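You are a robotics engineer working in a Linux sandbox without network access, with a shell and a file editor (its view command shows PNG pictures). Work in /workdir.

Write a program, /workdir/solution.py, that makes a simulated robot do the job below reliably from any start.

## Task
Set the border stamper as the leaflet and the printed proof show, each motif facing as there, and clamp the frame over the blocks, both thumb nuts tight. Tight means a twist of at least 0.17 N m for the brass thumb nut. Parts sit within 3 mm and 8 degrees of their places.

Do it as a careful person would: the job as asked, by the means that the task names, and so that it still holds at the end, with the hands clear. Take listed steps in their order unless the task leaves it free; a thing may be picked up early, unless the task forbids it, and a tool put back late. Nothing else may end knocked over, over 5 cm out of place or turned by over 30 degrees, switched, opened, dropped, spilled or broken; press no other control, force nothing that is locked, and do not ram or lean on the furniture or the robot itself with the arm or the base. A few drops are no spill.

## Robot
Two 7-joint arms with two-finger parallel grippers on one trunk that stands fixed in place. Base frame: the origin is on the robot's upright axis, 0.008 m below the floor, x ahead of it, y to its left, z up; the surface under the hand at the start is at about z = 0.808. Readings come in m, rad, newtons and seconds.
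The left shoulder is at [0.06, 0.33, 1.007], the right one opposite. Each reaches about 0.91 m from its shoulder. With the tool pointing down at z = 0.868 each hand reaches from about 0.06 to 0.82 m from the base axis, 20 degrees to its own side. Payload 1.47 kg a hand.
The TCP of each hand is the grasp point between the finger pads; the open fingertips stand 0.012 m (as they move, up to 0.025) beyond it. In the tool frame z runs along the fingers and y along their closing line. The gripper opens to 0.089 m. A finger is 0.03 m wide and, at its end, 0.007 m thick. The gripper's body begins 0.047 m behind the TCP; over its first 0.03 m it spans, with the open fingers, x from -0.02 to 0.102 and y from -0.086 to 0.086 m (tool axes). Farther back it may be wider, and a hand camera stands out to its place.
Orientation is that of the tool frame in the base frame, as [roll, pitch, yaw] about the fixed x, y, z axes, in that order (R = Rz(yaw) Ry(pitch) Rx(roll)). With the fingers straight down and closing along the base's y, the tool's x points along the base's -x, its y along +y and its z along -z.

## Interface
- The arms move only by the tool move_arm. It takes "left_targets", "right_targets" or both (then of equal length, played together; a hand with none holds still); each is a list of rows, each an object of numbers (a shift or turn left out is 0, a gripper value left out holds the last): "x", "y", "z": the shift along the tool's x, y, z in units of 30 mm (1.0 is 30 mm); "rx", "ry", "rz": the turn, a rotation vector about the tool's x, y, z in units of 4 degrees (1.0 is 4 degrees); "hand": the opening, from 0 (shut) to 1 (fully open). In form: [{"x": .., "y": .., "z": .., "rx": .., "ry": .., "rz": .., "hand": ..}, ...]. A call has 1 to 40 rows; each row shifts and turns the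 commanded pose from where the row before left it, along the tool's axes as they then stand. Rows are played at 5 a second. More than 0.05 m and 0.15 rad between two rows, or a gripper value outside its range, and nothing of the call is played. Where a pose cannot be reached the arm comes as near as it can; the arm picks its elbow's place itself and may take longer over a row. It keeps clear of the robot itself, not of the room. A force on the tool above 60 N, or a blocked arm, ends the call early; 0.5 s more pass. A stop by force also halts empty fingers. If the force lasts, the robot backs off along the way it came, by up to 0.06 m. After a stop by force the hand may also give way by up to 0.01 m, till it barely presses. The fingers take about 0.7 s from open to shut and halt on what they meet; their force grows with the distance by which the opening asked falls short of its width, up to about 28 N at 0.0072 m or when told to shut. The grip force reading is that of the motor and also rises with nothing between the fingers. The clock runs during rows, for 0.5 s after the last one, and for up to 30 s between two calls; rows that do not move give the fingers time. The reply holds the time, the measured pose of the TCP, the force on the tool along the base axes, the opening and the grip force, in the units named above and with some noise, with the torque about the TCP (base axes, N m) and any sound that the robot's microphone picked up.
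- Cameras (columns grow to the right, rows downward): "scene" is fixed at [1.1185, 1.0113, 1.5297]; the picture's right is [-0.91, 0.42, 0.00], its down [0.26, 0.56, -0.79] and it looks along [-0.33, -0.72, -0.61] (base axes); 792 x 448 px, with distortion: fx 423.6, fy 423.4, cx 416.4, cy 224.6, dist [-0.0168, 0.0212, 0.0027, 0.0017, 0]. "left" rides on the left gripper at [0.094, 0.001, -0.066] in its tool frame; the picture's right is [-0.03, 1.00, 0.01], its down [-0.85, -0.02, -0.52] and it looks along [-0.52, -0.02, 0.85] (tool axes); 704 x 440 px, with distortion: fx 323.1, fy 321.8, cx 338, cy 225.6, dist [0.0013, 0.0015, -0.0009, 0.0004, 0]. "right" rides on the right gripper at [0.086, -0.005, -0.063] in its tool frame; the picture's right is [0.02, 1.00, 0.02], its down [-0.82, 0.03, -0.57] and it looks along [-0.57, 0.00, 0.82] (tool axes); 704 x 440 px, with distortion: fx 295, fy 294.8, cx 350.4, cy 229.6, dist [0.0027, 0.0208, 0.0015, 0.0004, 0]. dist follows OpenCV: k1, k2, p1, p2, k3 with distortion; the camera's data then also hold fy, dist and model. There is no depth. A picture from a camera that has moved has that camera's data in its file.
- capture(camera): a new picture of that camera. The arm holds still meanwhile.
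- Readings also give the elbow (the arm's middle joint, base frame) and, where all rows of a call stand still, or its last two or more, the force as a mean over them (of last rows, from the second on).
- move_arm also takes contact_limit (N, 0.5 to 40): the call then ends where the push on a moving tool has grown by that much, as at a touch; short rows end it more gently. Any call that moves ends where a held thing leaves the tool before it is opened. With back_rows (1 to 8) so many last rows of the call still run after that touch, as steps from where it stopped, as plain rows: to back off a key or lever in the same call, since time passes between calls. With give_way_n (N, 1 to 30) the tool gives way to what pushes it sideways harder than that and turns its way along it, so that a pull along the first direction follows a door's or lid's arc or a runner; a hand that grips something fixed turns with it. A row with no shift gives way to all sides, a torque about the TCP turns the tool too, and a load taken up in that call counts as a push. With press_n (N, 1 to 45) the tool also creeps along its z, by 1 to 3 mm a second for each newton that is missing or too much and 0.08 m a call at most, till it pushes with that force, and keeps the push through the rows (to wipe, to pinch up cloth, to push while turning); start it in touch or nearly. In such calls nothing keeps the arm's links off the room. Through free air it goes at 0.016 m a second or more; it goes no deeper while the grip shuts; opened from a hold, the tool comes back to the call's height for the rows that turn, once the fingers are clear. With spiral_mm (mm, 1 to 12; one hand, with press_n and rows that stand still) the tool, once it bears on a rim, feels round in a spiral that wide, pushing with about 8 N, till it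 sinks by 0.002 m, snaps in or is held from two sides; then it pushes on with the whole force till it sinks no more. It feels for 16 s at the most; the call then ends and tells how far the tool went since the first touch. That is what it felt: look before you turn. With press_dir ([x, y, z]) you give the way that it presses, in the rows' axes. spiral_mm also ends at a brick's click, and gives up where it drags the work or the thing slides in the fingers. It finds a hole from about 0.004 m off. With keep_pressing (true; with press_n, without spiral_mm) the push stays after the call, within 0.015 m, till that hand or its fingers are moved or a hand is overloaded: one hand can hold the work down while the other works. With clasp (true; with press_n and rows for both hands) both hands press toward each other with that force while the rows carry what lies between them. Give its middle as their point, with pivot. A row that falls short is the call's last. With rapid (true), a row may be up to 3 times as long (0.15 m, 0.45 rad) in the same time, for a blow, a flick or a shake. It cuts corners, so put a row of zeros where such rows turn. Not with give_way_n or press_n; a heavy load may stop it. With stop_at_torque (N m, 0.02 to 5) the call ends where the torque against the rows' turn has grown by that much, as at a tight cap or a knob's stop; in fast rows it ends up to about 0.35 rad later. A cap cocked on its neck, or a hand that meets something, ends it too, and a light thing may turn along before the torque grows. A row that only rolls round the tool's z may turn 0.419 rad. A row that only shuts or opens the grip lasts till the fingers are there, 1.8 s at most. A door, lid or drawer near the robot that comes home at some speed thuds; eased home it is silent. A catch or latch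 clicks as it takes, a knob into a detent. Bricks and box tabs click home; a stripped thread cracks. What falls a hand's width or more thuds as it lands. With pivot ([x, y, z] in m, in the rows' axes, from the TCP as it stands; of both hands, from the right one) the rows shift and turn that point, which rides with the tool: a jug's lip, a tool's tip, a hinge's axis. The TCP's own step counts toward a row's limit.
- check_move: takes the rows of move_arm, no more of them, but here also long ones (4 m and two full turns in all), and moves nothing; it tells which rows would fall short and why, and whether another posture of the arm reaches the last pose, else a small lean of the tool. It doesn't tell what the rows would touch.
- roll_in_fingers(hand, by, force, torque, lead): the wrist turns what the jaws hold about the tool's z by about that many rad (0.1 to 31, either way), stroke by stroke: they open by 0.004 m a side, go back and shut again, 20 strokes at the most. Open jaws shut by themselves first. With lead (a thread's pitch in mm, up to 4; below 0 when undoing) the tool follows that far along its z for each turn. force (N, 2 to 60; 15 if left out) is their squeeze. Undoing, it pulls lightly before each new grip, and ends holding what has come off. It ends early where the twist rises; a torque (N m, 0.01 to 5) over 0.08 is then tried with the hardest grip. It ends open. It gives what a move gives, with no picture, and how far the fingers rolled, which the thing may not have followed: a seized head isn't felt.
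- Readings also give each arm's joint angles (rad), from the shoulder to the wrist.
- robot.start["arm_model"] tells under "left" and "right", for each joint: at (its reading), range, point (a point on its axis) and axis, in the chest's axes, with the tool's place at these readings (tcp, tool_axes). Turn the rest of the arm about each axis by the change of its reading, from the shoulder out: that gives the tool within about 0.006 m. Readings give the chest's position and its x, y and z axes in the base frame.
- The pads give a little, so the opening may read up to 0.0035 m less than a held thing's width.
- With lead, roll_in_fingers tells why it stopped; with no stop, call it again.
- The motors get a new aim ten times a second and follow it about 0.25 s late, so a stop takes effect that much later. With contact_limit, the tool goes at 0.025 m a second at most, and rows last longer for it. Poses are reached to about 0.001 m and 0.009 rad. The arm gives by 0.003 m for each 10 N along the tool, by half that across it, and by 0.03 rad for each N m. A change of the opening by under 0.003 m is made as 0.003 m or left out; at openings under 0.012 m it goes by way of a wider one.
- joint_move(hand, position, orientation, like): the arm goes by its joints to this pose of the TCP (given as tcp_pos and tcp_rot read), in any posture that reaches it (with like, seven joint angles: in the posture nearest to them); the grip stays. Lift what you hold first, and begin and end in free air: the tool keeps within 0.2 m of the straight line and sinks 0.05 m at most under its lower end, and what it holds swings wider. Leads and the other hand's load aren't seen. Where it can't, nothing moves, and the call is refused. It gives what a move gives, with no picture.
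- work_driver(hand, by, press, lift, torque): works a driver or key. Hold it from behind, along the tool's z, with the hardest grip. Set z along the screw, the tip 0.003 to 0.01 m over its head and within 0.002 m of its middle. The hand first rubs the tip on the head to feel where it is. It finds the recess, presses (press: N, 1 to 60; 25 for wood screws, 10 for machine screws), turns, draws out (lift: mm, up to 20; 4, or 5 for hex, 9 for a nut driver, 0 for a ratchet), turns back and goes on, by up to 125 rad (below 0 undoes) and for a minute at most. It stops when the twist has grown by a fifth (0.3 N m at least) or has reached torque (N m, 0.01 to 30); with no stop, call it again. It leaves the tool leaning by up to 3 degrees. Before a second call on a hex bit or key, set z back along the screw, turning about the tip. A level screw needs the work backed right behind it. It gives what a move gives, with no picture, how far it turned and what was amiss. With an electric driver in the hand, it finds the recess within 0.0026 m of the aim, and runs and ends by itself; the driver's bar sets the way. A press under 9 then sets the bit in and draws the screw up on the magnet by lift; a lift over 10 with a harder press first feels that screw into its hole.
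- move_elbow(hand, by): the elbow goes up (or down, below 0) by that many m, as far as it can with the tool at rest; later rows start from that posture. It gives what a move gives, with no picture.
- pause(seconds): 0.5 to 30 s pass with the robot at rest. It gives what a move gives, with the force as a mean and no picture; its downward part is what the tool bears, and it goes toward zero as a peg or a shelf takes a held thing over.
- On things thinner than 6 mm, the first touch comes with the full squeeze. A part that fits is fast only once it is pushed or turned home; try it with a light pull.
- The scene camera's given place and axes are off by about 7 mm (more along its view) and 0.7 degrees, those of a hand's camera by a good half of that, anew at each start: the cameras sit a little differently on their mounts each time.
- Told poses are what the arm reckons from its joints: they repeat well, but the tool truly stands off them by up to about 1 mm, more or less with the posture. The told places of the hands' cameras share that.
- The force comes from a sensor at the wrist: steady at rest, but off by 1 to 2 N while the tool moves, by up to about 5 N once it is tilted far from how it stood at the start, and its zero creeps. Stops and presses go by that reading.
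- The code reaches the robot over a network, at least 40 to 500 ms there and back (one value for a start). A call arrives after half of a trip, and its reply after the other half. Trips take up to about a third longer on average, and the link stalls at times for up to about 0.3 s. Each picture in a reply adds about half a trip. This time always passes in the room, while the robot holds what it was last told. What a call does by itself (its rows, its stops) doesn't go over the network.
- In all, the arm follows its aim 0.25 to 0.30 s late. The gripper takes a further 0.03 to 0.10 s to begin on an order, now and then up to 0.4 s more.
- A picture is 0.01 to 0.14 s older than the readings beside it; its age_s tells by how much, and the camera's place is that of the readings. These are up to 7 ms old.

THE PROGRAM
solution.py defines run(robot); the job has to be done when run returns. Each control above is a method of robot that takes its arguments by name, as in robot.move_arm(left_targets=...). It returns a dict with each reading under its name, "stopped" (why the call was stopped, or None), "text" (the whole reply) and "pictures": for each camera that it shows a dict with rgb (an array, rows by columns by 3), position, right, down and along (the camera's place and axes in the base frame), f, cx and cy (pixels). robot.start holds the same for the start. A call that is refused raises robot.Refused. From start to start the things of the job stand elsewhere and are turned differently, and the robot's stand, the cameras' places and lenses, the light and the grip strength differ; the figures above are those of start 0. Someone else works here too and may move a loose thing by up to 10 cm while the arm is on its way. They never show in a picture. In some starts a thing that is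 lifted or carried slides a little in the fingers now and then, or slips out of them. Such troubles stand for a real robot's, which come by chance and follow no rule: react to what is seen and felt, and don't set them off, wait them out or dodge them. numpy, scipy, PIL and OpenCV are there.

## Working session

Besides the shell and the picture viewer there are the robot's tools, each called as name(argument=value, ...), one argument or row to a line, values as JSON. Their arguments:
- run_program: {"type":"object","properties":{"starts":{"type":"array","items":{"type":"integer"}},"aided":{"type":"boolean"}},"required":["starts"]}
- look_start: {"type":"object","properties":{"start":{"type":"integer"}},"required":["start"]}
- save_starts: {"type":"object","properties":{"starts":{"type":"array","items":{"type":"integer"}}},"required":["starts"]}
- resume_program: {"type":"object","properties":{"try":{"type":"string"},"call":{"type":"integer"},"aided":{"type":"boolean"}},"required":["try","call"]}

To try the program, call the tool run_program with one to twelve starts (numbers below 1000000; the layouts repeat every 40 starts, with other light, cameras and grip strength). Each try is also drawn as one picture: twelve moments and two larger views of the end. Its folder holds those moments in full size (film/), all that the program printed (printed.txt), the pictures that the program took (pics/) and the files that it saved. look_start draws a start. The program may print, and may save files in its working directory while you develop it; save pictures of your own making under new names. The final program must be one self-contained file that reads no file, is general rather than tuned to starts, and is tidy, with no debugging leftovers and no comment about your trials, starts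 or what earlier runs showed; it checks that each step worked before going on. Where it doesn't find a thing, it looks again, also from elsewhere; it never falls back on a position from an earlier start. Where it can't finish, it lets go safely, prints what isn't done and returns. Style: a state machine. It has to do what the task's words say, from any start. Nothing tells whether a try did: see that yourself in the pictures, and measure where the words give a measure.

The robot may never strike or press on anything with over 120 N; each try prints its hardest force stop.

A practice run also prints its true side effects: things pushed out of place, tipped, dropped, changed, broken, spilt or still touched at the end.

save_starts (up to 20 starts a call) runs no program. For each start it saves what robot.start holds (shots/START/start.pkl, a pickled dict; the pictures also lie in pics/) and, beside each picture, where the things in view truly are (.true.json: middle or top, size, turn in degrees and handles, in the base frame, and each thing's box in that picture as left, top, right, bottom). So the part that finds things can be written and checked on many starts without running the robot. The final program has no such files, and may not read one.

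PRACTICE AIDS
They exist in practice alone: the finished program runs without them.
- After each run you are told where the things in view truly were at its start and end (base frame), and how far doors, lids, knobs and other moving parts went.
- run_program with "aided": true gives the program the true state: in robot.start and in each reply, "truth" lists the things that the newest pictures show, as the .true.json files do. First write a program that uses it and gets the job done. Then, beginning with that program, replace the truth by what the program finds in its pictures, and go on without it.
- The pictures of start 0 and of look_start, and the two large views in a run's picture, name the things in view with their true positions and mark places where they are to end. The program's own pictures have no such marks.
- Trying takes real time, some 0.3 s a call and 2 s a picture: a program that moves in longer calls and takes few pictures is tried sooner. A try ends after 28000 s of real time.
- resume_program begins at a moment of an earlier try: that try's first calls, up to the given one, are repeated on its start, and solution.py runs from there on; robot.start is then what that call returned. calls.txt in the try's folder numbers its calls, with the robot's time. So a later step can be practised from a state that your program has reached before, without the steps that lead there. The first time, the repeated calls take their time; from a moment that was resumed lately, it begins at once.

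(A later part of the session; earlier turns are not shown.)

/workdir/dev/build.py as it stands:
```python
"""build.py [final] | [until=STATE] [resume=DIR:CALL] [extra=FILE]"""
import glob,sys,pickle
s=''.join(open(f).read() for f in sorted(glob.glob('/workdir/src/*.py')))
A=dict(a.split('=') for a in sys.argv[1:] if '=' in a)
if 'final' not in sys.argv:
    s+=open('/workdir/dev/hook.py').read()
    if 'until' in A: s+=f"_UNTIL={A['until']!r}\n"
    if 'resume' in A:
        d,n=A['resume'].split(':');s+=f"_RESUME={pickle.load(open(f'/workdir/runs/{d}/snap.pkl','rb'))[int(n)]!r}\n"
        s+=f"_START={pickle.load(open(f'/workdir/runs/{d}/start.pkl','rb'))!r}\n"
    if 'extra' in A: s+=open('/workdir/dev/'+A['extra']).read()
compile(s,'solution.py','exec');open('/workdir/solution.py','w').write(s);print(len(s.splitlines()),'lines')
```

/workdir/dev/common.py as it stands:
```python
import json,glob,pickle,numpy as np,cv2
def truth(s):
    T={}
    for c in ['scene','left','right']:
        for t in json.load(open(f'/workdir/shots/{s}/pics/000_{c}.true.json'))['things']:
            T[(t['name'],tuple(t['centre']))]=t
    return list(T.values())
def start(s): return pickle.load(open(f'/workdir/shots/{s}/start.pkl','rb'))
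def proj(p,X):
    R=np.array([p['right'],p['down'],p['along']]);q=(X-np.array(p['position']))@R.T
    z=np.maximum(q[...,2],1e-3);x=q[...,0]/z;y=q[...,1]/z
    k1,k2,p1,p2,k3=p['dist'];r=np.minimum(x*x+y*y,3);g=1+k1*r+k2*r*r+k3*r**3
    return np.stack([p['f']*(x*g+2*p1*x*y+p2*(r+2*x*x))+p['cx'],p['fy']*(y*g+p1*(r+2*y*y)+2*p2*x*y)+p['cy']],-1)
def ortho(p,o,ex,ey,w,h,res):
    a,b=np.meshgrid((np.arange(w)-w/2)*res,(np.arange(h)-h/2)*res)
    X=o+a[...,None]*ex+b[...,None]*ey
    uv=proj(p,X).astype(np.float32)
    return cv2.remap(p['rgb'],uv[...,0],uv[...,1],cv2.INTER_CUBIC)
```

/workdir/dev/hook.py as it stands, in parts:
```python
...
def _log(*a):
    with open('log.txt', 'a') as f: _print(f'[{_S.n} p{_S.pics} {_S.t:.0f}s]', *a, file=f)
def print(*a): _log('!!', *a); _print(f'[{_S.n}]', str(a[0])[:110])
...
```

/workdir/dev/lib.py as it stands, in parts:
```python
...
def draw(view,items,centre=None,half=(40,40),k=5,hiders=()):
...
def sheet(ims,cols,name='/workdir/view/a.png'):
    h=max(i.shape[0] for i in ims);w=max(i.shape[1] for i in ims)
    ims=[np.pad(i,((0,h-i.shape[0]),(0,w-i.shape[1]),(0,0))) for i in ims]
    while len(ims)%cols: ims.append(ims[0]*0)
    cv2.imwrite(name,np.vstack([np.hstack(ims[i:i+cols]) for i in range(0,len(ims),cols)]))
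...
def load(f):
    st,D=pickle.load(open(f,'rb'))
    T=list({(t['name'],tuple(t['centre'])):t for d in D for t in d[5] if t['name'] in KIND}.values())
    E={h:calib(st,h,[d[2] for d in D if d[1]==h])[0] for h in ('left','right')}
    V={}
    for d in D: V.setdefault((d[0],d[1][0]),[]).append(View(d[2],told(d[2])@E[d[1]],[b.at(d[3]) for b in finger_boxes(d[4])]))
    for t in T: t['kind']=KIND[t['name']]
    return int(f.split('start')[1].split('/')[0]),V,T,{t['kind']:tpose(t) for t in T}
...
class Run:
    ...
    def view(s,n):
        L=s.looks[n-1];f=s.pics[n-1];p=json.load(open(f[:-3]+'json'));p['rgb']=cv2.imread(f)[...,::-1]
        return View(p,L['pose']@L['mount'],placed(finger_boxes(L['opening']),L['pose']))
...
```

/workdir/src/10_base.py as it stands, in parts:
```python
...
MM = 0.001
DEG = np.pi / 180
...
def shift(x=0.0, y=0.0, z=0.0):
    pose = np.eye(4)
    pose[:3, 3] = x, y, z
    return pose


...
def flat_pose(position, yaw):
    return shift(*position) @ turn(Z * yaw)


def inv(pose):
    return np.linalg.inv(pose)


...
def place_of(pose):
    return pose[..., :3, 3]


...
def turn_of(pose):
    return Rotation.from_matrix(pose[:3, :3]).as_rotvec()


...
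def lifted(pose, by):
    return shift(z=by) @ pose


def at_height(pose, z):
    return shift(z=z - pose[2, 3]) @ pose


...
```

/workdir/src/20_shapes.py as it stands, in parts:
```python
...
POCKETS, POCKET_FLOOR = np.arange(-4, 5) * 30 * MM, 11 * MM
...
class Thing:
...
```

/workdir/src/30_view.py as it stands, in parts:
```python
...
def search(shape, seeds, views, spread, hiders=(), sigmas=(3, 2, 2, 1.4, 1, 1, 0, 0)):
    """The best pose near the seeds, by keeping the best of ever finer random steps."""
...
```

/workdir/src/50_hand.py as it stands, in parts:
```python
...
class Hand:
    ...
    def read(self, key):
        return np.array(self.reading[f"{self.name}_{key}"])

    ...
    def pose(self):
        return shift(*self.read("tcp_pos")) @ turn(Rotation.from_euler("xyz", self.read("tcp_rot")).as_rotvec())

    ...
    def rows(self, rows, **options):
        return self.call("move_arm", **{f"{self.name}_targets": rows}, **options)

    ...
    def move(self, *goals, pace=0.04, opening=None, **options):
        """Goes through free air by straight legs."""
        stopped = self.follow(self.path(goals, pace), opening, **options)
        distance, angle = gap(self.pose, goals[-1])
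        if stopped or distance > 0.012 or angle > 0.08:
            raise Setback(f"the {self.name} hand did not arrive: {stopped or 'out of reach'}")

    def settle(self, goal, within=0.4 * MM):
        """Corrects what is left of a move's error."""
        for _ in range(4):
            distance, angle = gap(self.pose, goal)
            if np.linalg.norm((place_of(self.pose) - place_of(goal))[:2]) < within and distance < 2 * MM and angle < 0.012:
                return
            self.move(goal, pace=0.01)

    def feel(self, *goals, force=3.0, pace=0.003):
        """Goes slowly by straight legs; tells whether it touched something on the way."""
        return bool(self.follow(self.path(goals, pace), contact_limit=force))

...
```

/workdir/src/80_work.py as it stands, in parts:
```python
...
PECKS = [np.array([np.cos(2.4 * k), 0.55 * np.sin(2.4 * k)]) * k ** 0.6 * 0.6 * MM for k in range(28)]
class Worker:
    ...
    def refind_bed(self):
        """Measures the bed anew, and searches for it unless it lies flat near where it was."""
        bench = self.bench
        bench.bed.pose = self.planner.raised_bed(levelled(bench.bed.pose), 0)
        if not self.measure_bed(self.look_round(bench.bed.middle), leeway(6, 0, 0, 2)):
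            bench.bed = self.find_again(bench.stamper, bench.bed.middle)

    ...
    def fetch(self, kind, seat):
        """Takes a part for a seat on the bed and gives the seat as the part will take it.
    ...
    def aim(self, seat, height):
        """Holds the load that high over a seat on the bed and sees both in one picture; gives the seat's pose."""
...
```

run_program(
  starts=[0,1,2,3],
  aided=true,
)

```text
start 0: the program ran to its end; ended at 1600 s after 643 calls; force stops 0; side effects: none; picture: runs/019_start0/film.png
truly, at the start (base frame, m): stamper bed middle [0.788, 0.069, 0.825], turned -140.0 degrees; green leaf block middle [0.638, -0.117, 0.82], turned 174.0 degrees; blue flower block middle [0.554, -0.125, 0.827], turned 99.0 degrees; green leaf block middle [0.506, 0.079, 0.82], turned 117.0 degrees; yellow diamond block middle [0.507, -0.034, 0.827], turned 9.0 degrees; red heart block middle [0.451, -0.231, 0.82], turned -102.0 degrees; yellow diamond block middle [0.405, -0.084, 0.827], turned -169.0 degrees; green leaf block middle [0.559, -0.034, 0.827], turned 150.0 degrees; blue flower block middle [0.373, -0.157, 0.82], turned -22.0 degrees; green leaf block middle [0.466, -0.144, 0.827], turned -76.0 degrees; clamp frame middle [0.758, 0.141, 0.825], turned -75.0 degrees; brass thumb nut middle [0.426, 0.02, 0.815], turned 149.0 degrees; brass thumb nut middle [0.365, -0.036, 0.815], turned -151.0 degrees; block board middle [0.511, -0.075, 0.812], turned -137.0 degrees; filling cup middle [0.466, -0.392, 0.855], turned 70.0 degrees; trigger middle [0.524, -0.5, 0.957], turned to -0.0 degrees (shut 0.0, open 17.0)
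truly, at the end (base frame, m): stamper bed middle [0.787, 0.07, 0.825], turned -139.0 degrees; green leaf block middle [0.697, -0.007, 0.83], turned -139.0 degrees; blue flower block middle [0.719, 0.012, 0.83], turned -50.0 degrees; green leaf block middle [0.742, 0.032, 0.83], turned 41.0 degrees; yellow diamond block middle [0.765, 0.051, 0.83], turned 40.0 degrees; red heart block middle [0.788, 0.071, 0.83], turned -139.0 degrees; yellow diamond block middle [0.811, 0.09, 0.83], turned -139.0 degrees; green leaf block middle [0.879, 0.148, 0.83], turned 41.0 degrees; blue flower block middle [0.856, 0.129, 0.83], turned -49.0 degrees; green leaf block middle [0.833, 0.11, 0.83], turned -139.0 degrees; clamp frame middle [0.787, 0.069, 0.828], turned 41.0 degrees; brass thumb nut middle [0.667, -0.032, 0.839], turned -144.0 degrees; brass thumb nut middle [0.908, 0.173, 0.839], turned -124.0 degrees; trigger middle [0.524, -0.5, 0.957], turned to -0.0 degrees (shut 0.0, open 17.0); water sprayer middle [0.521, -0.519, 0.905], turned -100.0 degrees; filling cup middle [0.466, -0.392, 0.855], turned 70.0 degrees
truly, parts that move: trigger turns from 0 (shut) to 17 (open) degrees: -0 at the start, -0 to -0 on the way, -0 at the end; filler flap turns from 0 (shut) to 125 (open) degrees: 0 at the start, 0 to 0 on the way, 0 at the end; spray button slides from 0 (shut) to 5 (open) mm: -0 at the start, -0 to -0 on the way, -0 at the end; steam dial turns from 0 (shut) to 120 (open) degrees: 0 at the start, 0 to 0 on the way, 0 at the end
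[169] SET_BLOCK: the right hand did not arrive: stopped in row 4 (right hand): the held thing left the tool; the com
[309] SET_BLOCK: the leaf is not where it was
[414] CHECK_BLOCKS: not in place: leaf
[643] The stamper is set and clamped.

start 1: the program ran to its end; ended at 881 s after 478 calls; force stops 0; side effects: none; picture: runs/019_start1/film.png
truly, at the start (base frame, m): stamper bed middle [0.746, 0.228, 0.811], turned -131.0 degrees; green leaf block middle [0.515, -0.031, 0.813], turned -74.0 degrees; blue flower block middle [0.621, -0.007, 0.805], turned -115.0 degrees; green leaf block middle [0.442, -0.066, 0.813], turned 91.0 degrees; yellow diamond block middle [0.466, -0.204, 0.805], turned -124.0 degrees; red heart block middle [0.538, -0.121, 0.805], turned 164.0 degrees; yellow diamond block middle [0.572, -0.077, 0.805], turned -27.0 degrees; green leaf block middle [0.303, -0.121, 0.805], turned 88.0 degrees; blue flower block middle [0.549, 0.097, 0.81], turned 55.0 degrees; green leaf block middle [0.556, 0.031, 0.813], turned -104.0 degrees; clamp frame middle [0.653, 0.284, 0.814], turned -130.0 degrees; brass thumb nut middle [0.325, -0.016, 0.806], turned -126.0 degrees; brass thumb nut middle [0.372, -0.063, 0.809], turned 57.0 degrees; block board middle [0.472, -0.007, 0.797], turned -128.0 degrees; filling cup middle [0.526, -0.365, 0.841], turned -1.0 degrees; wooden clapper middle [0.606, -0.287, 0.816], turned -32.0 degrees
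truly, at the end (base frame, m): stamper bed middle [0.524, -0.016, 0.817], turned -134.0 degrees; green leaf block middle [0.565, 0.027, 0.821], turned -134.0 degrees; blue flower block middle [0.587, 0.048, 0.821], turned 46.0 degrees; green leaf block middle [0.608, 0.07, 0.821], turned 46.0 degrees; yellow diamond block middle [0.504, -0.038, 0.822], turned 46.0 degrees; red heart block middle [0.524, -0.017, 0.822], turned -134.0 degrees; yellow diamond block middle [0.545, 0.005, 0.821], turned -134.0 degrees; green leaf block middle [0.441, -0.103, 0.823], turned -134.0 degrees; blue flower block middle [0.462, -0.081, 0.822], turned -134.0 degrees; green leaf block middle [0.483, -0.06, 0.822], turned 46.0 degrees; clamp frame middle [0.653, 0.284, 0.814], turned -130.0 degrees; brass thumb nut middle [0.325, -0.016, 0.806], turned -126.0 degrees; brass thumb nut middle [0.372, -0.063, 0.809], turned 57.0 degrees
truly, parts that move: trigger turns from 0 (shut) to 17 (open) degrees: -0 at the start, -0 to -0 on the way, -0 at the end; filler flap turns from 0 (shut) to 125 (open) degrees: 0 at the start, 0 to 0 on the way, 0 at the end; spray button slides from 0 (shut) to 5 (open) mm: -0 at the start, -0 to -0 on the way, -0 at the end; heat dial turns from 0 (shut) to 270 (open) degrees: 0 at the start, 0 to 0 on the way, 0 at the end
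[213] SET_BLOCK: the leaf does not sit in the fingers as it should
[401] CHECK_BLOCKS: not in place: leaf
[447] COUNT_PARTS: the left hand did not arrive: out of reach
[451] RECOVER: the left hand did not arrive: out of reach
[470] RECOVER: the left hand did not arrive: out of reach
[474] RECOVER: the left hand did not arrive: out of reach
[478] Not done: 1 blocks are not set; the frame is not on; 2 of the nuts are not tight; the stamper is not back in i

start 2: the program ran to its end; ended at 683 s after 346 calls; force stops 0; side effects: none; picture: runs/019_start2/film.png
truly, at the start (base frame, m): stamper bed middle [0.715, 0.251, 0.812], turned -90.0 degrees; green leaf block middle [0.723, 0.03, 0.815], turned -137.0 degrees; blue flower block middle [0.621, -0.18, 0.815], turned -94.0 degrees; green leaf block middle [0.658, -0.109, 0.815], turned 34.0 degrees; yellow diamond block middle [0.584, -0.227, 0.806], turned 102.0 degrees; red heart block middle [0.6, -0.113, 0.815], turned 68.0 degrees; yellow diamond block middle [0.732, -0.065, 0.815], turned 67.0 degrees; green leaf block middle [0.64, -0.238, 0.806], turned 87.0 degrees; blue flower block middle [0.682, -0.054, 0.815], turned 144.0 degrees; green leaf block middle [0.727, -0.225, 0.806], turned 169.0 degrees; clamp frame middle [0.614, 0.213, 0.81], turned -155.0 degrees; brass thumb nut middle [0.794, -0.147, 0.802], turned 17.0 degrees; brass thumb nut middle [0.604, 0.011, 0.81], turned 96.0 degrees; proof board middle [0.6, 0.232, 0.803], turned -83.0 degrees; block board middle [0.678, -0.082, 0.799], turned -84.0 degrees
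truly, at the end (base frame, m): stamper bed middle [0.709, 0.111, 0.816], turned -89.0 degrees; green leaf block middle [0.578, 0.162, 0.814], turned -120.0 degrees; blue flower block middle [0.621, -0.18, 0.815], turned -94.0 degrees; green leaf block middle [0.615, -0.05, 0.815], turned -90.0 degrees; yellow diamond block middle [0.584, -0.227, 0.806], turned 102.0 degrees; red heart block middle [0.6, -0.113, 0.815], turned 68.0 degrees; yellow diamond block middle [0.583, 0.102, 0.814], turned 90.0 degrees; green leaf block middle [0.64, -0.238, 0.806], turned 87.0 degrees; blue flower block middle [0.66, -0.293, 0.806], turned -90.0 degrees; green leaf block middle [0.595, -0.286, 0.806], turned 119.0 degrees; clamp frame middle [0.622, 0.236, 0.815], turned -83.0 degrees; brass thumb nut middle [0.708, -0.278, 0.802], turned 110.0 degrees; brass thumb nut middle [0.604, 0.011, 0.81], turned 96.0 degrees
truly, parts that move: spray button slides from 0 (shut) to 5 (open) mm: -0 at the start, -0 to -0 on the way, -0 at the end; steam dial turns from 0 (shut) to 120 (open) degrees: 0 at the start, 0 to 0 on the way, 0 at the end; filler flap turns from 0 (shut) to 125 (open) degrees: 0 at the start, 0 to 0 on the way, 0 at the end; trigger turns from 0 (shut) to 17 (open) degrees: -0 at the start, -0 to -0 on the way, -0 at the end
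[181] PULL_BED: the bed has slipped out of the fingers
[231] PULL_BED: the bed has slipped out of the fingers
[268] PULL_BED: the bed has slipped out of the fingers
[305] PULL_BED: the bed has slipped out of the fingers
[342] PULL_BED: the bed has slipped out of the fingers
[346] Not done: 9 blocks are not set; the frame is not on; 2 of the nuts are not tight.

start 3: the program ran to its end; ended at 878 s after 462 calls; force stops 0; side effects: none; picture: runs/019_start3/film.png
truly, at the start (base frame, m): stamper bed middle [0.786, 0.034, 0.813], turned -130.0 degrees; green leaf block middle [0.518, -0.343, 0.807], turned -60.0 degrees; blue flower block middle [0.37, -0.283, 0.807], turned 19.0 degrees; green leaf block middle [0.585, -0.271, 0.811], turned 64.0 degrees; yellow diamond block middle [0.502, -0.265, 0.815], turned -127.0 degrees; red heart block middle [0.44, -0.232, 0.815], turned 164.0 degrees; yellow diamond block middle [0.317, -0.247, 0.807], turned -101.0 degrees; green leaf block middle [0.596, -0.142, 0.815], turned -152.0 degrees; blue flower block middle [0.662, -0.175, 0.807], turned -70.0 degrees; green leaf block middle [0.356, -0.152, 0.807], turned -4.0 degrees; clamp frame middle [0.704, 0.097, 0.815], turned -133.0 degrees; brass thumb nut middle [0.492, -0.04, 0.811], turned 64.0 degrees; brass thumb nut middle [0.546, -0.069, 0.811], turned 59.0 degrees; block board middle [0.518, -0.173, 0.799], turned -121.0 degrees; filling cup middle [0.522, -0.485, 0.843], turned 12.0 degrees; trigger middle [0.603, -0.524, 0.945], turned to -0.0 degrees (shut 0.0, open 17.0)
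truly, at the end (base frame, m): stamper bed middle [0.547, -0.157, 0.82], turned -151.0 degrees; green leaf block middle [0.599, -0.128, 0.823], turned -151.0 degrees; blue flower block middle [0.626, -0.113, 0.823], turned -61.0 degrees; green leaf block middle [0.478, -0.101, 0.815], turned -130.0 degrees; yellow diamond block middle [0.573, -0.142, 0.824], turned -151.0 degrees; red heart block middle [0.547, -0.156, 0.824], turned -152.0 degrees; yellow diamond block middle [0.52, -0.171, 0.824], turned -151.0 degrees; green leaf block middle [0.651, -0.098, 0.823], turned 29.0 degrees; blue flower block middle [0.468, -0.201, 0.825], turned 119.0 degrees; green leaf block middle [0.495, -0.186, 0.824], turned 29.0 degrees; clamp frame middle [0.704, 0.097, 0.815], turned -133.0 degrees; brass thumb nut middle [0.492, -0.04, 0.811], turned 64.0 degrees; brass thumb nut middle [0.546, -0.069, 0.811], turned 59.0 degrees; trigger middle [0.603, -0.524, 0.945], turned to -0.0 degrees (shut 0.0, open 17.0); filling cup middle [0.522, -0.485, 0.843], turned 12.0 degrees
truly, parts that move: trigger turns from 0 (shut) to 17 (open) degrees: -0 at the start, -0 to -0 on the way, -0 at the end; filler flap turns from 0 (shut) to 125 (open) degrees: 0 at the start, 0 to 0 on the way, 0 at the end; spray button slides from 0 (shut) to 5 (open) mm: -0 at the start, -0 to -0 on the way, -0 at the end; steam dial turns from 0 (shut) to 120 (open) degrees: 0 at the start, 0 to 0 on the way, 0 at the end
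[302] SET_BLOCK: the diamond did not go into its place
[421] SET_BLOCK: the left hand did not arrive: out of reach
[424] RECOVER: the left hand did not arrive: out of reach
[438] RECOVER: the left hand did not arrive: out of reach
[448] RECOVER: the left hand did not arrive: out of reach
[458] RECOVER: the left hand did not arrive: out of reach
[462] Not done: 1 blocks are not set; the frame is not on; 2 of the nuts are not tight; the stamper is not back in i
```

```bash
cd /workdir && for s in 0 1 3; do echo == $s; awk '/feel/{n++} /load/{n=0; l=$0} /FIT/{print n, $0}' runs/019_start$s/log.txt | cut -c1-110; done; grep -v feel runs/019_start0/log.txt | awk -F'[][ ]' '$2>=400 && $2<=480' | cut -c1-170
```

```text
== 0
3 [160 p29 345s]   FIT right leaf tool off [-0.2 -0.7  1. ] lean 0 head 180
14 [217 p39 450s]   FIT right flower tool off [-2.   0.4  1.3] lean 1 head 180
2 [234 p42 476s]   FIT right leaf tool off [ 0.   0.5 -0.8] lean 8 head 180
6 [255 p45 512s]   FIT right diamond tool off [-1.7  0.5  1.3] lean 0 head -180
11 [283 p48 566s]   FIT right heart tool off [-1.9 -0.2  0.9] lean 0 head 180
6 [304 p51 602s]   FIT right diamond tool off [-0.6  0.4  0.7] lean 1 head 179
6 [349 p61 689s]   FIT right leaf tool off [-1.9  0.3  1. ] lean 1 head 180
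14 [379 p64 753s]   FIT right flower tool off [-0.7 -0.1  1. ] lean 0 head -180
6 [403 p67 798s]   FIT right leaf tool off [-0.7 -0.1  0.7] lean 15 head -180
6 [475 p83 950s]   FIT right leaf tool off [-1.4 -0.3  0.6] lean 0 head -180
2 [511 p92 1023s]   FIT left frame tool off [0.8 0.7 0.4] lean 12 head 180
3 [539 p98 1081s]   FIT right nut tool off [-0.7 -0.5  0.2] lean 0 head -150
6 [588 p107 1326s]   FIT right nut tool off [-2.1  0.5  0.1] lean 0 head 180
== 1
2 [175 p35 339s]   FIT left leaf tool off [-0.2 -0.4  1.1] lean 1 head 0
6 [198 p38 378s]   FIT left flower tool off [-0.6  0.1  0.9] lean 0 head -180
4 [256 p50 463s]   FIT left leaf tool off [-1.   0.5  0.5] lean 0 head 0
17 [291 p53 536s]   FIT left diamond tool off [-0.9  0.5  1. ] lean 1 head 180
6 [312 p56 576s]   FIT left heart tool off [-1.7 -0.5  0.5] lean 0 head 0
2 [329 p59 605s]   FIT left diamond tool off [-0.4  0.2  0.7] lean 0 head 180
6 [350 p62 639s]   FIT left leaf tool off [-1.8 -0.7 -0.2] lean 0 head 0
6 [371 p65 679s]   FIT left flower tool off [-0.2  0.5  0.2] lean 0 head -180
2 [390 p68 710s]   FIT left leaf tool off [-0.1  0.6 -0.2] lean 0 head -180
== 3
2 [172 p32 335s]   FIT right leaf tool off [-0.3 -0.1 -1.5] lean 0 head 90
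6 [193 p35 371s]   FIT right flower tool off [-1.7  0.3  2.7] lean 1 head -180
3 [212 p38 400s]   FIT right leaf tool off [-1.   0.4 -1.9] lean 0 head -180
10 [237 p41 447s]   FIT right diamond tool off [-1.1 -0.2 -1.9] lean 0 head -180
6 [258 p44 484s]   FIT right heart tool off [-1.7  0.4  2.1] lean 0 head 179
6 [364 p62 730s]   FIT right diamond tool off [-1.5  0.   1.9] lean 1 head -180
6 [385 p65 763s]   FIT right leaf tool off [-1.2  0.9  1.3] lean 0 head 180
6 [408 p68 803s]   FIT right flower tool off [-1.7  0.5  1.3] lean 0 head 179
[403 p67 798s]   FIT right leaf tool off [-0.7 -0.1  0.7] lean 15 head -180
[405 p67 802s] SET_BLOCK cpu 87
[405 p67 802s] CHECK_BLOCKS cpu 87
[414 p70 812s]   bed True (309.9 -45.3 6.0 y-14.7 t0.0) 0.73 err[0.6 0.5 0.2] y-0.2 t0
[414 p70 812s]   sits True leaf (0.3 0.1 0.4 y-0.1 t0.8) 0.75 err[-0.3 -0.   1.6] y-0.3 t0
[414 p70 812s]   sits True flower (-0.8 -0.7 0.0 y-0.5 t2.4) 0.71 err[ 0.2 -0.4  1.2] y-0.7 t0
[414 p70 812s]   sits False leaf (-6.5 0.2 3.8 y0.1 t16.5) 0.75 err[ 0.5 -0.1  0.5] y-0.2 t17
[414 p70 812s]   sits True diamond (0.1 0.3 0.3 y180.0 t0.1) 0.82 err[0.6 0.3 1.4] y-0.2 t0
[414 p70 812s]   sits True heart (0.2 -0.7 -0.2 y-0.3 t1.2) 0.75 err[0.1 0.8 1. ] y0.5 t0
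[414 p70 812s]   sits True diamond (0.0 0.3 0.2 y179.0 t0.6) 0.79 err[-0.3  0.2  1.3] y-0.2 t0
[414 p70 812s]   sits True leaf (-0.6 -1.1 -0.0 y-0.0 t2.4) 0.73 err[ 0.3 -0.4  1.2] y0.8 t0
[414 p70 812s]   sits True flower (0.0 -0.0 0.3 y-0.2 t0.4) 0.65 err[0.6 0.4 1.5] y-0.4 t0
[414 p70 812s]   sits True leaf (0.3 -0.1 0.1 y-0.1 t0.8) 0.66 err[0.3 0.4 1.3] y-0.3 t0
[414 p70 812s] !! CHECK_BLOCKS: not in place: leaf
[414 p70 812s] RECOVER cpu 96
[426 p73 835s]   bed True (310.1 -45.3 6.0 y-14.8 t0.0) 0.76 err[0.5 0.4 0.2] y-0.3 t0
[435 p76 851s]   parts leaf(245.2 -28.5 20.3 y-15.0 t17.5)0.72 nut(306.2 -196.4 -0.0 y-110.0 t0.0)0.86 diamond(101.3 -94.7 3.4 y-91.8 t2.2)0.48 nut(390.2 -195.3 0.0 y-98.
[435 p76 851s] COUNT_PARTS cpu 127
[435 p76 851s] SET_BLOCK cpu 127
[444 p79 888s]   parts leaf(249.2 -29.3 19.2 y-18.4 t6.4)0.61 nut(306.2 -196.4 -0.0 y-110.0 t0.0)0.86 diamond(101.3 -94.7 3.4 y-91.8 t2.2)0.48 nut(390.2 -195.3 0.0 y-98.3
[447 p80 901s]   confirm right leaf (246.1 -27.7 24.6 y-14.3 t7.7) 0.50 err[2.  0.1 4.6] y0.2 t17
[450 p80 906s]   held leaf 20.0 (-0.2 -0.0 33.7 y180.0 t179.7)
[456 p80 916s]   put (296.0 -130.0 8.0 y-60.0 t0.0)
[456 p80 916s] SET_BLOCK cpu 136
[459 p81 919s]   confirm right leaf (297.7 -128.7 8.0 y-61.8 t0.0) 0.74 err[-0.3 -0.1  0.2] y-0.3 t0
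[462 p81 924s]   held leaf 20.0 (0.0 -0.0 34.3 y180.0 t179.9)
[466 p82 929s]   load (-0.7 -0.1 34.3 y180.0 t179.9) err[-1.2 -0.6  0.1] y-0.6 t0
[466 p82 929s]   bed True (310.1 -44.7 6.0 y-14.7 t0.0) 0.69 err[ 0.8 -0.1  0.2] y-0.2 t0
[469 p83 933s]   load (-0.7 0.1 34.3 y-179.9 t179.9) err[-1.4 -0.8  0.4] y-0.2 t0
[469 p83 933s]   bed True (310.3 -45.0 6.0 y-14.7 t0.0) 0.68 err[0.5 0.  0.2] y-0.2 t0
[475 p83 950s]   FIT right leaf tool off [-1.4 -0.3  0.6] lean 0 head -180
[477 p83 953s] SET_BLOCK cpu 140
[477 p83 953s] CHECK_BLOCKS cpu 140
```

View /workdir/runs/019_start0/film.png

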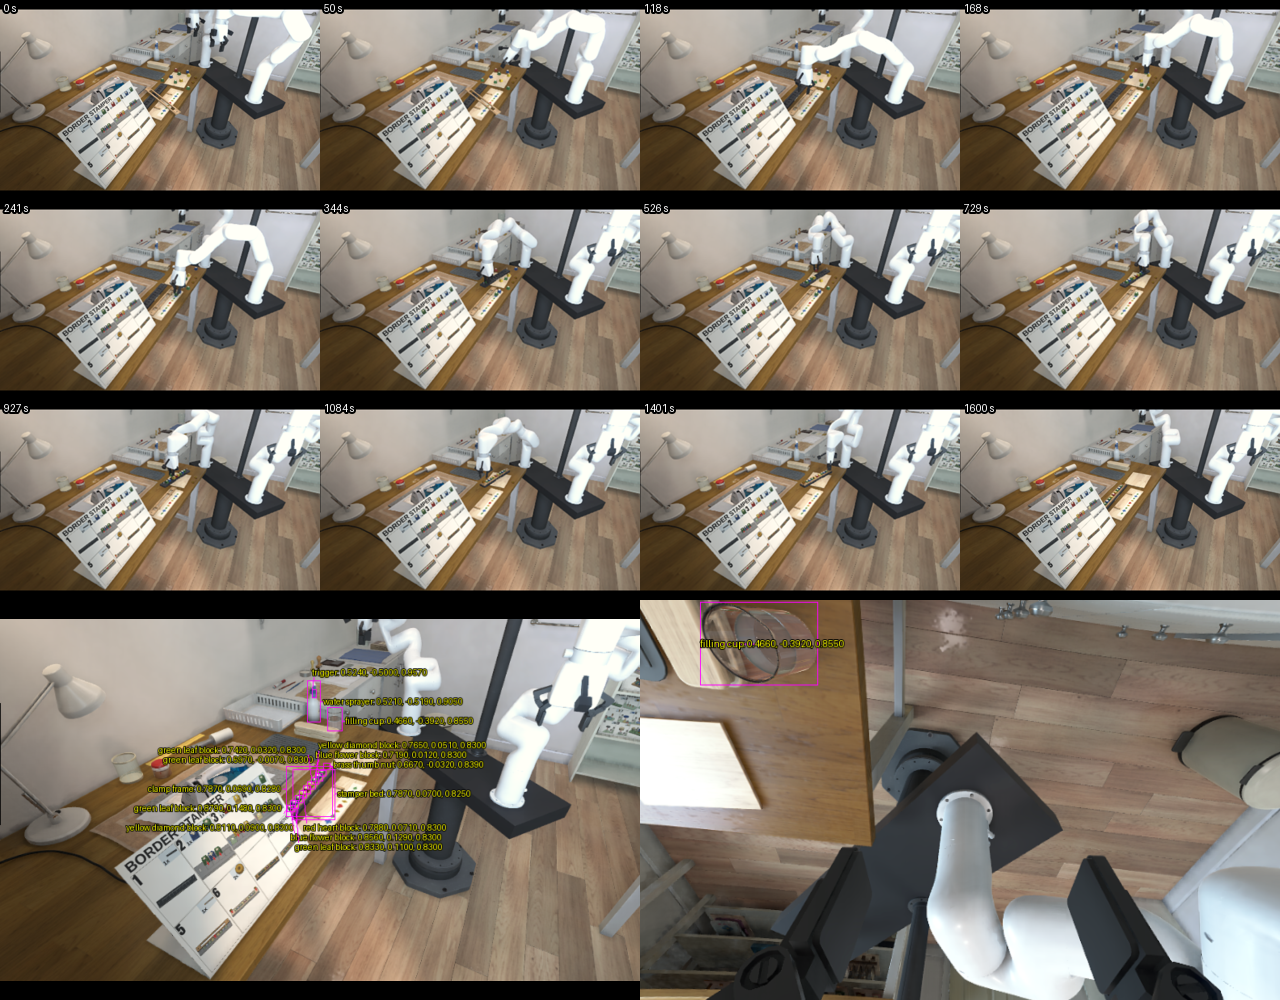

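```bash
cd /workdir && cat > dev/lg <<'EOF'
#!/bin/bash
# lg RUN FROM TO [width]
awk -F'[][ ]' -v a=$2 -v b=$3 '$2>=a && $2<=b' /workdir/runs/$1/log.txt | sed -E 's/ [0-9]+s\] +/] /; s/ +/ /g' | cut -c1-${4:-130}
EOF
chmod +x dev/lg; dev/lg 019_start0 225 235; echo; dev/lg 019_start1 163 176; dev/lg 019_start1 204 214;  dev/lg 019_start1 380 470 | grep -v "sits True"; echo; dev/lg 019_start3 165 215; dev/lg 019_start3 266 285
```

```text
[225 p40] held leaf 20.0 (0.1 -0.0 34.5 y180.0 t180.0)
[229 p41] load (-0.8 -0.1 34.5 y180.0 t180.0) err[-1.3 -0.8 -0.9] y0.3 t0
[229 p41] bed True (310.5 -44.8 6.0 y-14.7 t0.0) 0.67 err[ 0.4 -0.2 0.2] y-0.2 t0
[232 p42] load (-7.5 0.1 36.5 y-179.9 t171.7) err[-5.2 -3.1 -2.5] y-0.3 t0
[232 p42] bed True (310.7 -44.8 6.0 y-14.7 t0.0) 0.64 err[ 0.2 -0.3 0.2] y-0.2 t0
[233 p42] feel True [ 0.1 -0.6 3.8] 0.22 [-0.5 -0.1 0.7]
[234 p42] feel True [0. 0.1 3.8] 0.00 [-0.2 -0.1 0.7]
[234 p42] FIT right leaf tool off [ 0. 0.5 -0.8] lean 8 head 180

[163 p33] confirm left leaf (374.2 -98.9 8.0 y149.4 t0.0) 0.69 err[ 0.4 -0.8 0.7] y-0.3 t0
[165 p33] feel False [ 0.2 -0.6 0.2] 0.26 [-0.3 -0.1 -0.2]
[166 p33] held leaf 20.0 (-0.0 -0.0 34.9 y180.0 t179.7)
[170 p34] load (-0.1 -0.0 34.9 y-180.0 t179.7) err[ 0.1 -0.5 1.3] y0.2 t0
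[170 p34] bed True (329.9 -10.0 6.0 y-3.3 t0.0) 0.64 err[-0.3 -0.1 0.7] y-0.0 t0
[173 p35] load (-0.2 -0.0 34.9 y-179.9 t179.7) err[0.1 0. 1. ] y0.3 t0
[173 p35] bed True (329.8 -9.9 6.0 y-3.3 t0.0) 0.58 err[-0.2 -0.1 0.7] y-0.0 t0
[174 p35] feel True [ 0.1 -0.5 1.9] 0.22 [-0.2 0.2 0.6]
[175 p35] feel False [0.4 0.3 1.9] 0.00 [-1.1 0.5 3.7]
[175 p35] FIT left leaf tool off [-0.2 -0.4 1.1] lean 1 head 0
[205 p39] feel False [-0.1 -0.3 0. ] -0.29 [-0.2 -0.1 0. ]
[206 p39] held leaf 20.0 (-0.1 -0.0 33.9 y180.0 t179.8)
[210 p40] load (-0.6 -0.2 33.9 y180.0 t179.8) err[-0.4 -0. 0.5] y-0.2 t0
[210 p40] bed True (329.7 -9.4 6.0 y-3.4 t0.0) 0.51 err[ 0.3 -0.3 0.7] y-0.1 t0
[213 p41] !! SET_BLOCK: the leaf does not sit in the fingers as it should
[213 p41] RECOVER cpu 77
[380 p66] feel False [ 0.3 -0.2 -0.6] -0.07 [-0.2 -0.4 -0.1]
[381 p66] held leaf 20.0 (-0.1 -0.0 33.2 y180.0 t179.8)
[385 p67] load (-0.6 0.1 33.2 y-179.9 t179.8) err[-0.9 -1.4 0.3] y0.4 t0
[385 p67] bed True (330.4 -8.9 6.0 y-3.5 t0.0) 0.66 err[ 0.2 -1.1 0.7] y-0.2 t0
[388 p68] load (-0.5 0.1 33.2 y-179.8 t179.8) err[-0.1 -0.9 0.3] y-0.1 t0
[388 p68] bed True (330.2 -8.9 6.0 y-3.6 t0.0) 0.61 err[ 0.3 -1.1 0.7] y-0.2 t0
[389 p68] feel True [-0.1 -0.1 3.2] -0.10 [ 0.1 -0.1 0.3]
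[390 p68] feel False [ 0.4 -0.3 3.2] 0.00 [-1.2 0.1 4.6]
[390 p68] FIT left leaf tool off [-0.1 0.6 -0.2] lean 0 head -180
[392 p68] SET_BLOCK cpu 108
[392 p68] CHECK_BLOCKS cpu 108
[401 p71] bed True (330.0 -9.6 6.0 y-3.3 t0.0) 0.70 err[-0.1 -0.4 0.7] y0.0 t0
[401 p71] sits False leaf (1.0 -0.5 -2.8 y-0.0 t0.2) 0.76 err[ 0.2 0.4 -1.1] y0.0 t0
[401 p71] !! CHECK_BLOCKS: not in place: leaf
[401 p71] RECOVER cpu 117
[413 p74] bed True (329.9 -9.6 6.0 y-3.3 t0.0) 0.72 err[-0. -0.4 0.7] y0.0 t0
[422 p77] parts nut(463.4 -94.9 8.0 y-64.1 t0.0)0.86 diamond(130.8 -102.9 -1.3 y91.8 t14.5)0.47 nut(458.8 -153.1 11.9 y-175.6 t90.
[422 p77] COUNT_PARTS cpu 153
[431 p80] parts nut(463.4 -94.9 8.0 y-64.1 t0.0)0.86 nut(458.8 -153.1 11.9 y-175.6 t90.8)0.65
[440 p83] parts diamond(139.9 -103.4 4.3 y85.2 t9.4)0.47 nut(463.4 -94.9 8.0 y-64.1 t0.0)0.86 nut(458.8 -153.1 11.9 y-175.6 t90.8)
[447 p85] !! COUNT_PARTS: the left hand did not arrive: out of reach
[447 p85] RECOVER cpu 176
[451 p85] !! RECOVER: the left hand did not arrive: out of reach
[451 p85] RECOVER cpu 176
[463 p88] bed True (329.8 -9.4 6.0 y-3.3 t0.0) 0.71 err[ 0.2 -0.4 0.7] y0.1 t0
[470 p90] !! RECOVER: the left hand did not arrive: out of reach
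[470 p90] RECOVER cpu 179

[167 p31] load (-0.7 0.1 33.2 y-90.1 t180.0) err[-1.2 1.5 -0.2] y0.5 t0
[167 p31] bed True (300.3 -59.6 8.0 y-20.5 t0.0) 0.61 err[0.7 0.4 0.9] y0.1 t1
[170 p32] load (-0.6 0.2 33.2 y-90.1 t180.0) err[-0.5 0.6 -0.5] y0.0 t1
[170 p32] bed True (300.2 -59.5 8.0 y-20.6 t0.0) 0.57 err[0.8 0.4 0.9] y0.1 t1
[171 p32] feel True [-0. 0.3 4.6] 0.18 [0. 0. 0.8]
[172 p32] feel True [0. 0. 4.5] 0.00 [0.2 0. 0.5]
[172 p32] FIT right leaf tool off [-0.3 -0.1 -1.5] lean 0 head 90
[174 p32] SET_BLOCK cpu 46
[177 p33] confirm right flower (547.3 -124.8 -0.0 y150.8 t0.0) 0.77 err[-0.9 1.4 -0.1] y0.4 t0
[179 p33] feel False [ 0.3 0.2 -0.2] 0.30 [ 0.4 -0.2 0.4]
[180 p33] held flower 20.0 (0.1 -0.0 33.7 y-90.0 t179.8)
[184 p34] load (0.4 -0.0 33.7 y-90.1 t179.8) err[-1.2 -0.5 -0.1] y0.2 t0
[184 p34] bed True (301.0 -59.8 8.0 y-20.6 t0.0) 0.49 err[0.1 0.1 0.9] y0.1 t1
[187 p35] load (0.5 0.1 33.7 y-90.2 t179.8) err[-0.6 -0.7 0. ] y0.3 t0
[187 p35] bed False (299.5 -59.3 8.0 y-20.5 t0.0) 0.34 err[1.4 0.9 0.9] y0.1 t1
[188 p35] feel True [-0.6 -0.3 5.5] 0.33 [ 0.4 -0.2 0. ]
[189 p35] feel True [0.4 0.9 6.2] -0.39 [0.2 0.1 0.9]
[190 p35] feel True [ 0.3 -0.4 5.8] 0.06 [ 0. -0.4 0.7]
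[191 p35] feel True [0.1 0. 6.2] 0.18 [0.2 0.1 1. ]
[192 p35] feel True [ 0.2 -0.2 4.4] -0.20 [0. 0. 0.2]
[193 p35] feel False [-0.3 -0.2 0.3] 0.00 [0.3 0.3 1. ]
[193 p35] FIT right flower tool off [-1.7 0.3 2.7] lean 1 head -180
[195 p35] SET_BLOCK cpu 48
[198 p36] confirm right leaf (461.2 40.5 -0.0 y70.7 t0.0) 0.74 err[ 0.8 -1. -0.1] y0.3 t0
[201 p36] feel False [-0.4 0.2 0.3] -0.04 [-0.1 0.4 0. ]
[202 p36] held leaf 20.0 (-0.5 -0.0 33.9 y-180.0 t179.7)
[206 p37] load (-0.9 0.1 33.9 y179.9 t179.7) err[-1.2 -0.5 -0.2] y0.3 t0
[206 p37] bed True (300.3 -59.8 8.0 y-20.6 t0.0) 0.56 err[0.5 0.6 0.9] y0.0 t1
[209 p38] load (-0.8 0.2 33.9 y179.8 t179.7) err[-1.3 -0.7 0. ] y-0.1 t0
[209 p38] bed True (300.0 -59.5 8.0 y-20.6 t0.0) 0.48 err[1. 0.6 0.9] y-0.0 t1
[210 p38] feel True [0.2 0.6 6.2] 0.13 [0.1 0. 0.5]
[211 p38] feel True [-0. -0.5 5. ] -0.26 [-0.2 0.2 0.4]
[212 p38] feel True [-0.1 0. 4.9] 0.00 [-0.4 0.3 0.5]
[212 p38] FIT right leaf tool off [-1. 0.4 -1.9] lean 0 head -180
[214 p38] SET_BLOCK cpu 50
[266 p45] feel False [-0.6 -0.1 -0.3] -0.09 [0.1 0. 0.2]
[267 p45] held diamond 20.0 (0.0 -0.0 33.5 y-180.0 t179.7)
[271 p46] load (-0.2 0.3 33.5 y179.9 t179.7) err[-1.2 -0.9 0.1] y0.5 t1
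[271 p46] bed True (300.8 -60.0 8.0 y-20.4 t0.0) 0.62 err[-1. 0.3 0.9] y0.2 t1
[274 p47] load (0.0 0.3 33.5 y179.8 t179.7) err[-0.4 -1.1 0.2] y0.1 t0
[274 p47] bed True (300.1 -59.8 8.0 y-20.4 t0.0) 0.53 err[-0.3 0.7 0.9] y0.2 t1
[275 p47] feel True [ 0.5 -0.2 6.5] 0.17 [-0.1 0. 0.1]
[276 p47] feel True [0.2 0.2 6.3] -0.24 [ 0.1 -0.8 0.8]
[277 p47] feel True [-0.7 0. 5.6] 0.08 [ 0.1 -0.3 -0.2]
[278 p47] feel True [0.8 0. 7.1] 0.18 [ 0.2 -0.1 0.9]
[279 p47] feel True [-0.2 -0.2 5.4] -0.12 [ 0.6 -1.2 -0.1]
[280 p47] feel True [-0.1 0. 7.4] -0.37 [-0.2 -0.3 0.5]
[281 p47] feel True [ 0.4 -0.6 5.8] -0.05 [ 0.6 -0.6 0.6]
[282 p47] feel True [-0.5 0.3 5.4] 0.34 [ 0.3 -0.9 0.1]
[283 p47] feel True [0.1 0.4 7.3] -0.02 [ 0.1 -0.2 0.6]
[284 p47] feel True [ 0.5 -0.1 5.6] -0.12 [ 0.4 -0.1 -0.2]
[285 p47] feel True [-0.5 -0.4 6.5] -0.22 [-0.2 0. 0.4]
```

```bash
cd /workdir/dev && cat > t.py <<'EOF'
from lib import *
import re
import matplotlib; matplotlib.use('Agg'); import matplotlib.pyplot as plt
EOF
python t.py 2>&1 | tail -1; cat > t.py <<'EOF'
from lib import *
import re
for s in (0,1,3):
    cur=[]
    for l in open(f'/workdir/runs/019_start{s}/log.txt'):
        if ' load ' in l: cur=[]
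        m=re.search(r'feel (\w+) \[(.*?)\]',l)
        if m: cur.append([float(x) for x in m[2].split()])
        if ('FIT' in l or 'did not go' in l) and len(cur)>9:
            print(s,l.split(']')[0],' '.join(f'({p[0]*1e3:.1f},{p[1]*1e3:.1f}):{c[2]-3:.1f}' for p,c in zip(PECKS,cur)))
ims=[]
for s,n in ((0,41),(0,42),(1,41),(3,35)):
    R=Run(f'019_start{s}');v=R.view(n);L=R.looks[n-1];t=Thing(L['load'][0],L['pose']@L['load'][1])
    ims.append(draw(v,[(t.shape,t.pose)],t.middle,(110,80),3))
sheet(ims,2)
EOF
timeout 100 python t.py
```

```text
ModuleNotFoundError: No module named 'matplotlib'
0 [217 p39 450s (0.0,0.0):4.5 (-0.4,0.2):3.6 (0.1,-0.5):4.5 (0.7,0.5):3.6 (-1.4,-0.1):3.0 (1.3,-0.5):4.4 (-0.5,0.9):3.4 (-0.9,-0.9):3.4 (2.0,0.4):4.7 (-2.1,0.5):2.4 (1.0,-1.2):4.7 (0.8,1.3):3.9 (-2.3,-0.7):-1.3 (2.7,-0.3):-1.3
0 [283 p48 566s (0.0,0.0):4.1 (-0.4,0.2):4.4 (0.1,-0.5):5.0 (0.7,0.5):4.1 (-1.4,-0.1):3.1 (1.3,-0.5):5.1 (-0.5,0.9):3.2 (-0.9,-0.9):3.4 (2.0,0.4):5.0 (-2.1,0.5):-0.8 (1.0,-1.2):-0.9
0 [379 p64 753s (0.0,0.0):4.6 (-0.4,0.2):3.1 (0.1,-0.5):4.1 (0.7,0.5):5.2 (-1.4,-0.1):3.3 (1.3,-0.5):5.0 (-0.5,0.9):4.2 (-0.9,-0.9):3.6 (2.0,0.4):5.2 (-2.1,0.5):3.7 (1.0,-1.2):4.6 (0.8,1.3):4.8 (-2.3,-0.7):-0.9 (2.7,-0.3):-1.0
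1 [291 p53 536s (0.0,0.0):3.0 (-0.4,0.2):3.1 (0.1,-0.5):2.5 (0.7,0.5):3.7 (-1.4,-0.1):3.0 (1.3,-0.5):3.6 (-0.5,0.9):2.8 (-0.9,-0.9):3.0 (2.0,0.4):4.9 (-2.1,0.5):3.9 (1.0,-1.2):3.3 (0.8,1.3):3.6 (-2.3,-0.7):3.4 (2.7,-0.3):3.9 (-1.7,1.3):3.5 (-0.4,-1.7):-0.9 (2.4,1.1):-1.0
3 [237 p41 447s (0.0,0.0):3.0 (-0.4,0.2):3.0 (0.1,-0.5):3.2 (0.7,0.5):3.4 (-1.4,-0.1):2.0 (1.3,-0.5):2.1 (-0.5,0.9):3.6 (-0.9,-0.9):2.4 (2.0,0.4):1.9 (-2.1,0.5):1.9
3 [302 p47 596s (0.0,0.0):3.5 (-0.4,0.2):3.3 (0.1,-0.5):2.6 (0.7,0.5):4.1 (-1.4,-0.1):2.4 (1.3,-0.5):4.4 (-0.5,0.9):2.8 (-0.9,-0.9):2.4 (2.0,0.4):4.3 (-2.1,0.5):2.6 (1.0,-1.2):3.5 (0.8,1.3):4.5 (-2.3,-0.7):3.1 (2.7,-0.3):4.2 (-1.7,1.3):4.5 (-0.4,-1.7):4.0 (2.4,1.1):4.1 (-3.3,0.1):4.1 (2.4,-1.3):4.0 (-0.2,1.9):4.3 (-2.3,-1.5):3.0 (3.7,0.3):4.2 (-3.1,1.2):3.3 (0.9,-2.1):3.5 (2.0,1.9):4.5 (-3.9,-0.7):4.4 (3.8,-1.0):4.2 (-1.7,2.2):4.3
```

View /workdir/view/a.png

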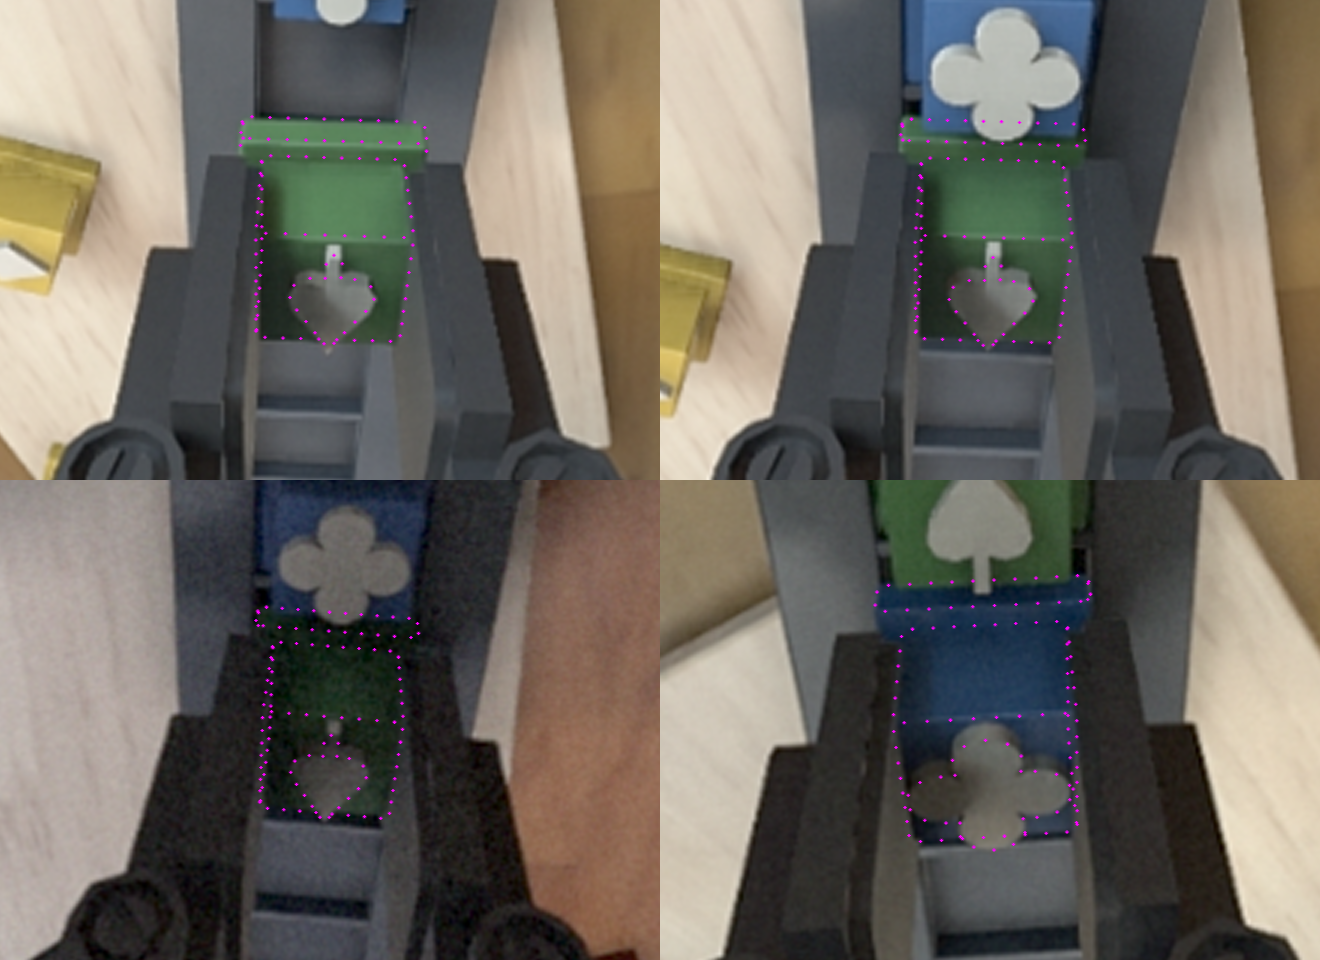

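```bash
cd /workdir && grep -n "SET_BLOCK cpu" runs/019_start3/log.txt | sed -n 6p; cat > dev/x2.py <<'EOF'
def _experiment(j):
    w = j.worker; w.refind_bed()
    seat = w.fetch('diamond', flat_pose((POCKETS[5], 0, POCKET_FLOOR), 0)); h = w.hand
    w.aim(seat, 38 * MM); keep = h.load.pose.copy(); goal = w.aim(seat, 9 * MM); h.load.pose = keep
    seated = goal @ inv(h.load.pose) @ shift(-1.3 * MM)
    def rep(tag, o):
        off = inv(seated) @ h.pose
        _log('   X', tag, o, '->', place_of(off) * 1e3, 'rot', turn_of(off) / DEG, 'F', h.read('contact_force') @ seated[:3, :3], h.reading['stopped'], [l for l in h.reading['text'].split('\n') if not l.startswith(('left', 'right', 'chest', 'time', 'stopped'))])
    for o in ((0, 0), (1.2, 0), (0, -1.2), (-1.2, 1.2), (2.5, 1)):
        for tag in ('push', 'spiral', 'give'):
            t = seated @ shift(o[0] * MM, o[1] * MM)
            h.move(at_height(h.pose, t[2, 3] + 9 * MM), pace=0.004); h.move(lifted(t, 8 * MM), pace=0.004); h.settle(lifted(t, 8 * MM), 0.25 * MM)
            h.feel(lifted(t, -3 * MM), force=2.2, pace=0.0012); rep('touch', o)
            if tag == 'push': h.rows([{}] * 6, press_n=8)
            if tag == 'spiral': h.rows([{}] * 3, press_n=8, spiral_mm=3)
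            if tag == 'give': h.rows([{}] * 12, press_n=8, give_way_n=1)
            rep(tag, o)
        h.move(at_height(h.pose, t[2, 3] + 38 * MM), pace=0.004); w.aim(seat, 38 * MM); h.load.pose = keep
EOF
python dev/build.py resume=019_start3:260 extra=x2.py
```

```text
126:[260 p44 487s] SET_BLOCK cpu 56
2054 lines
```

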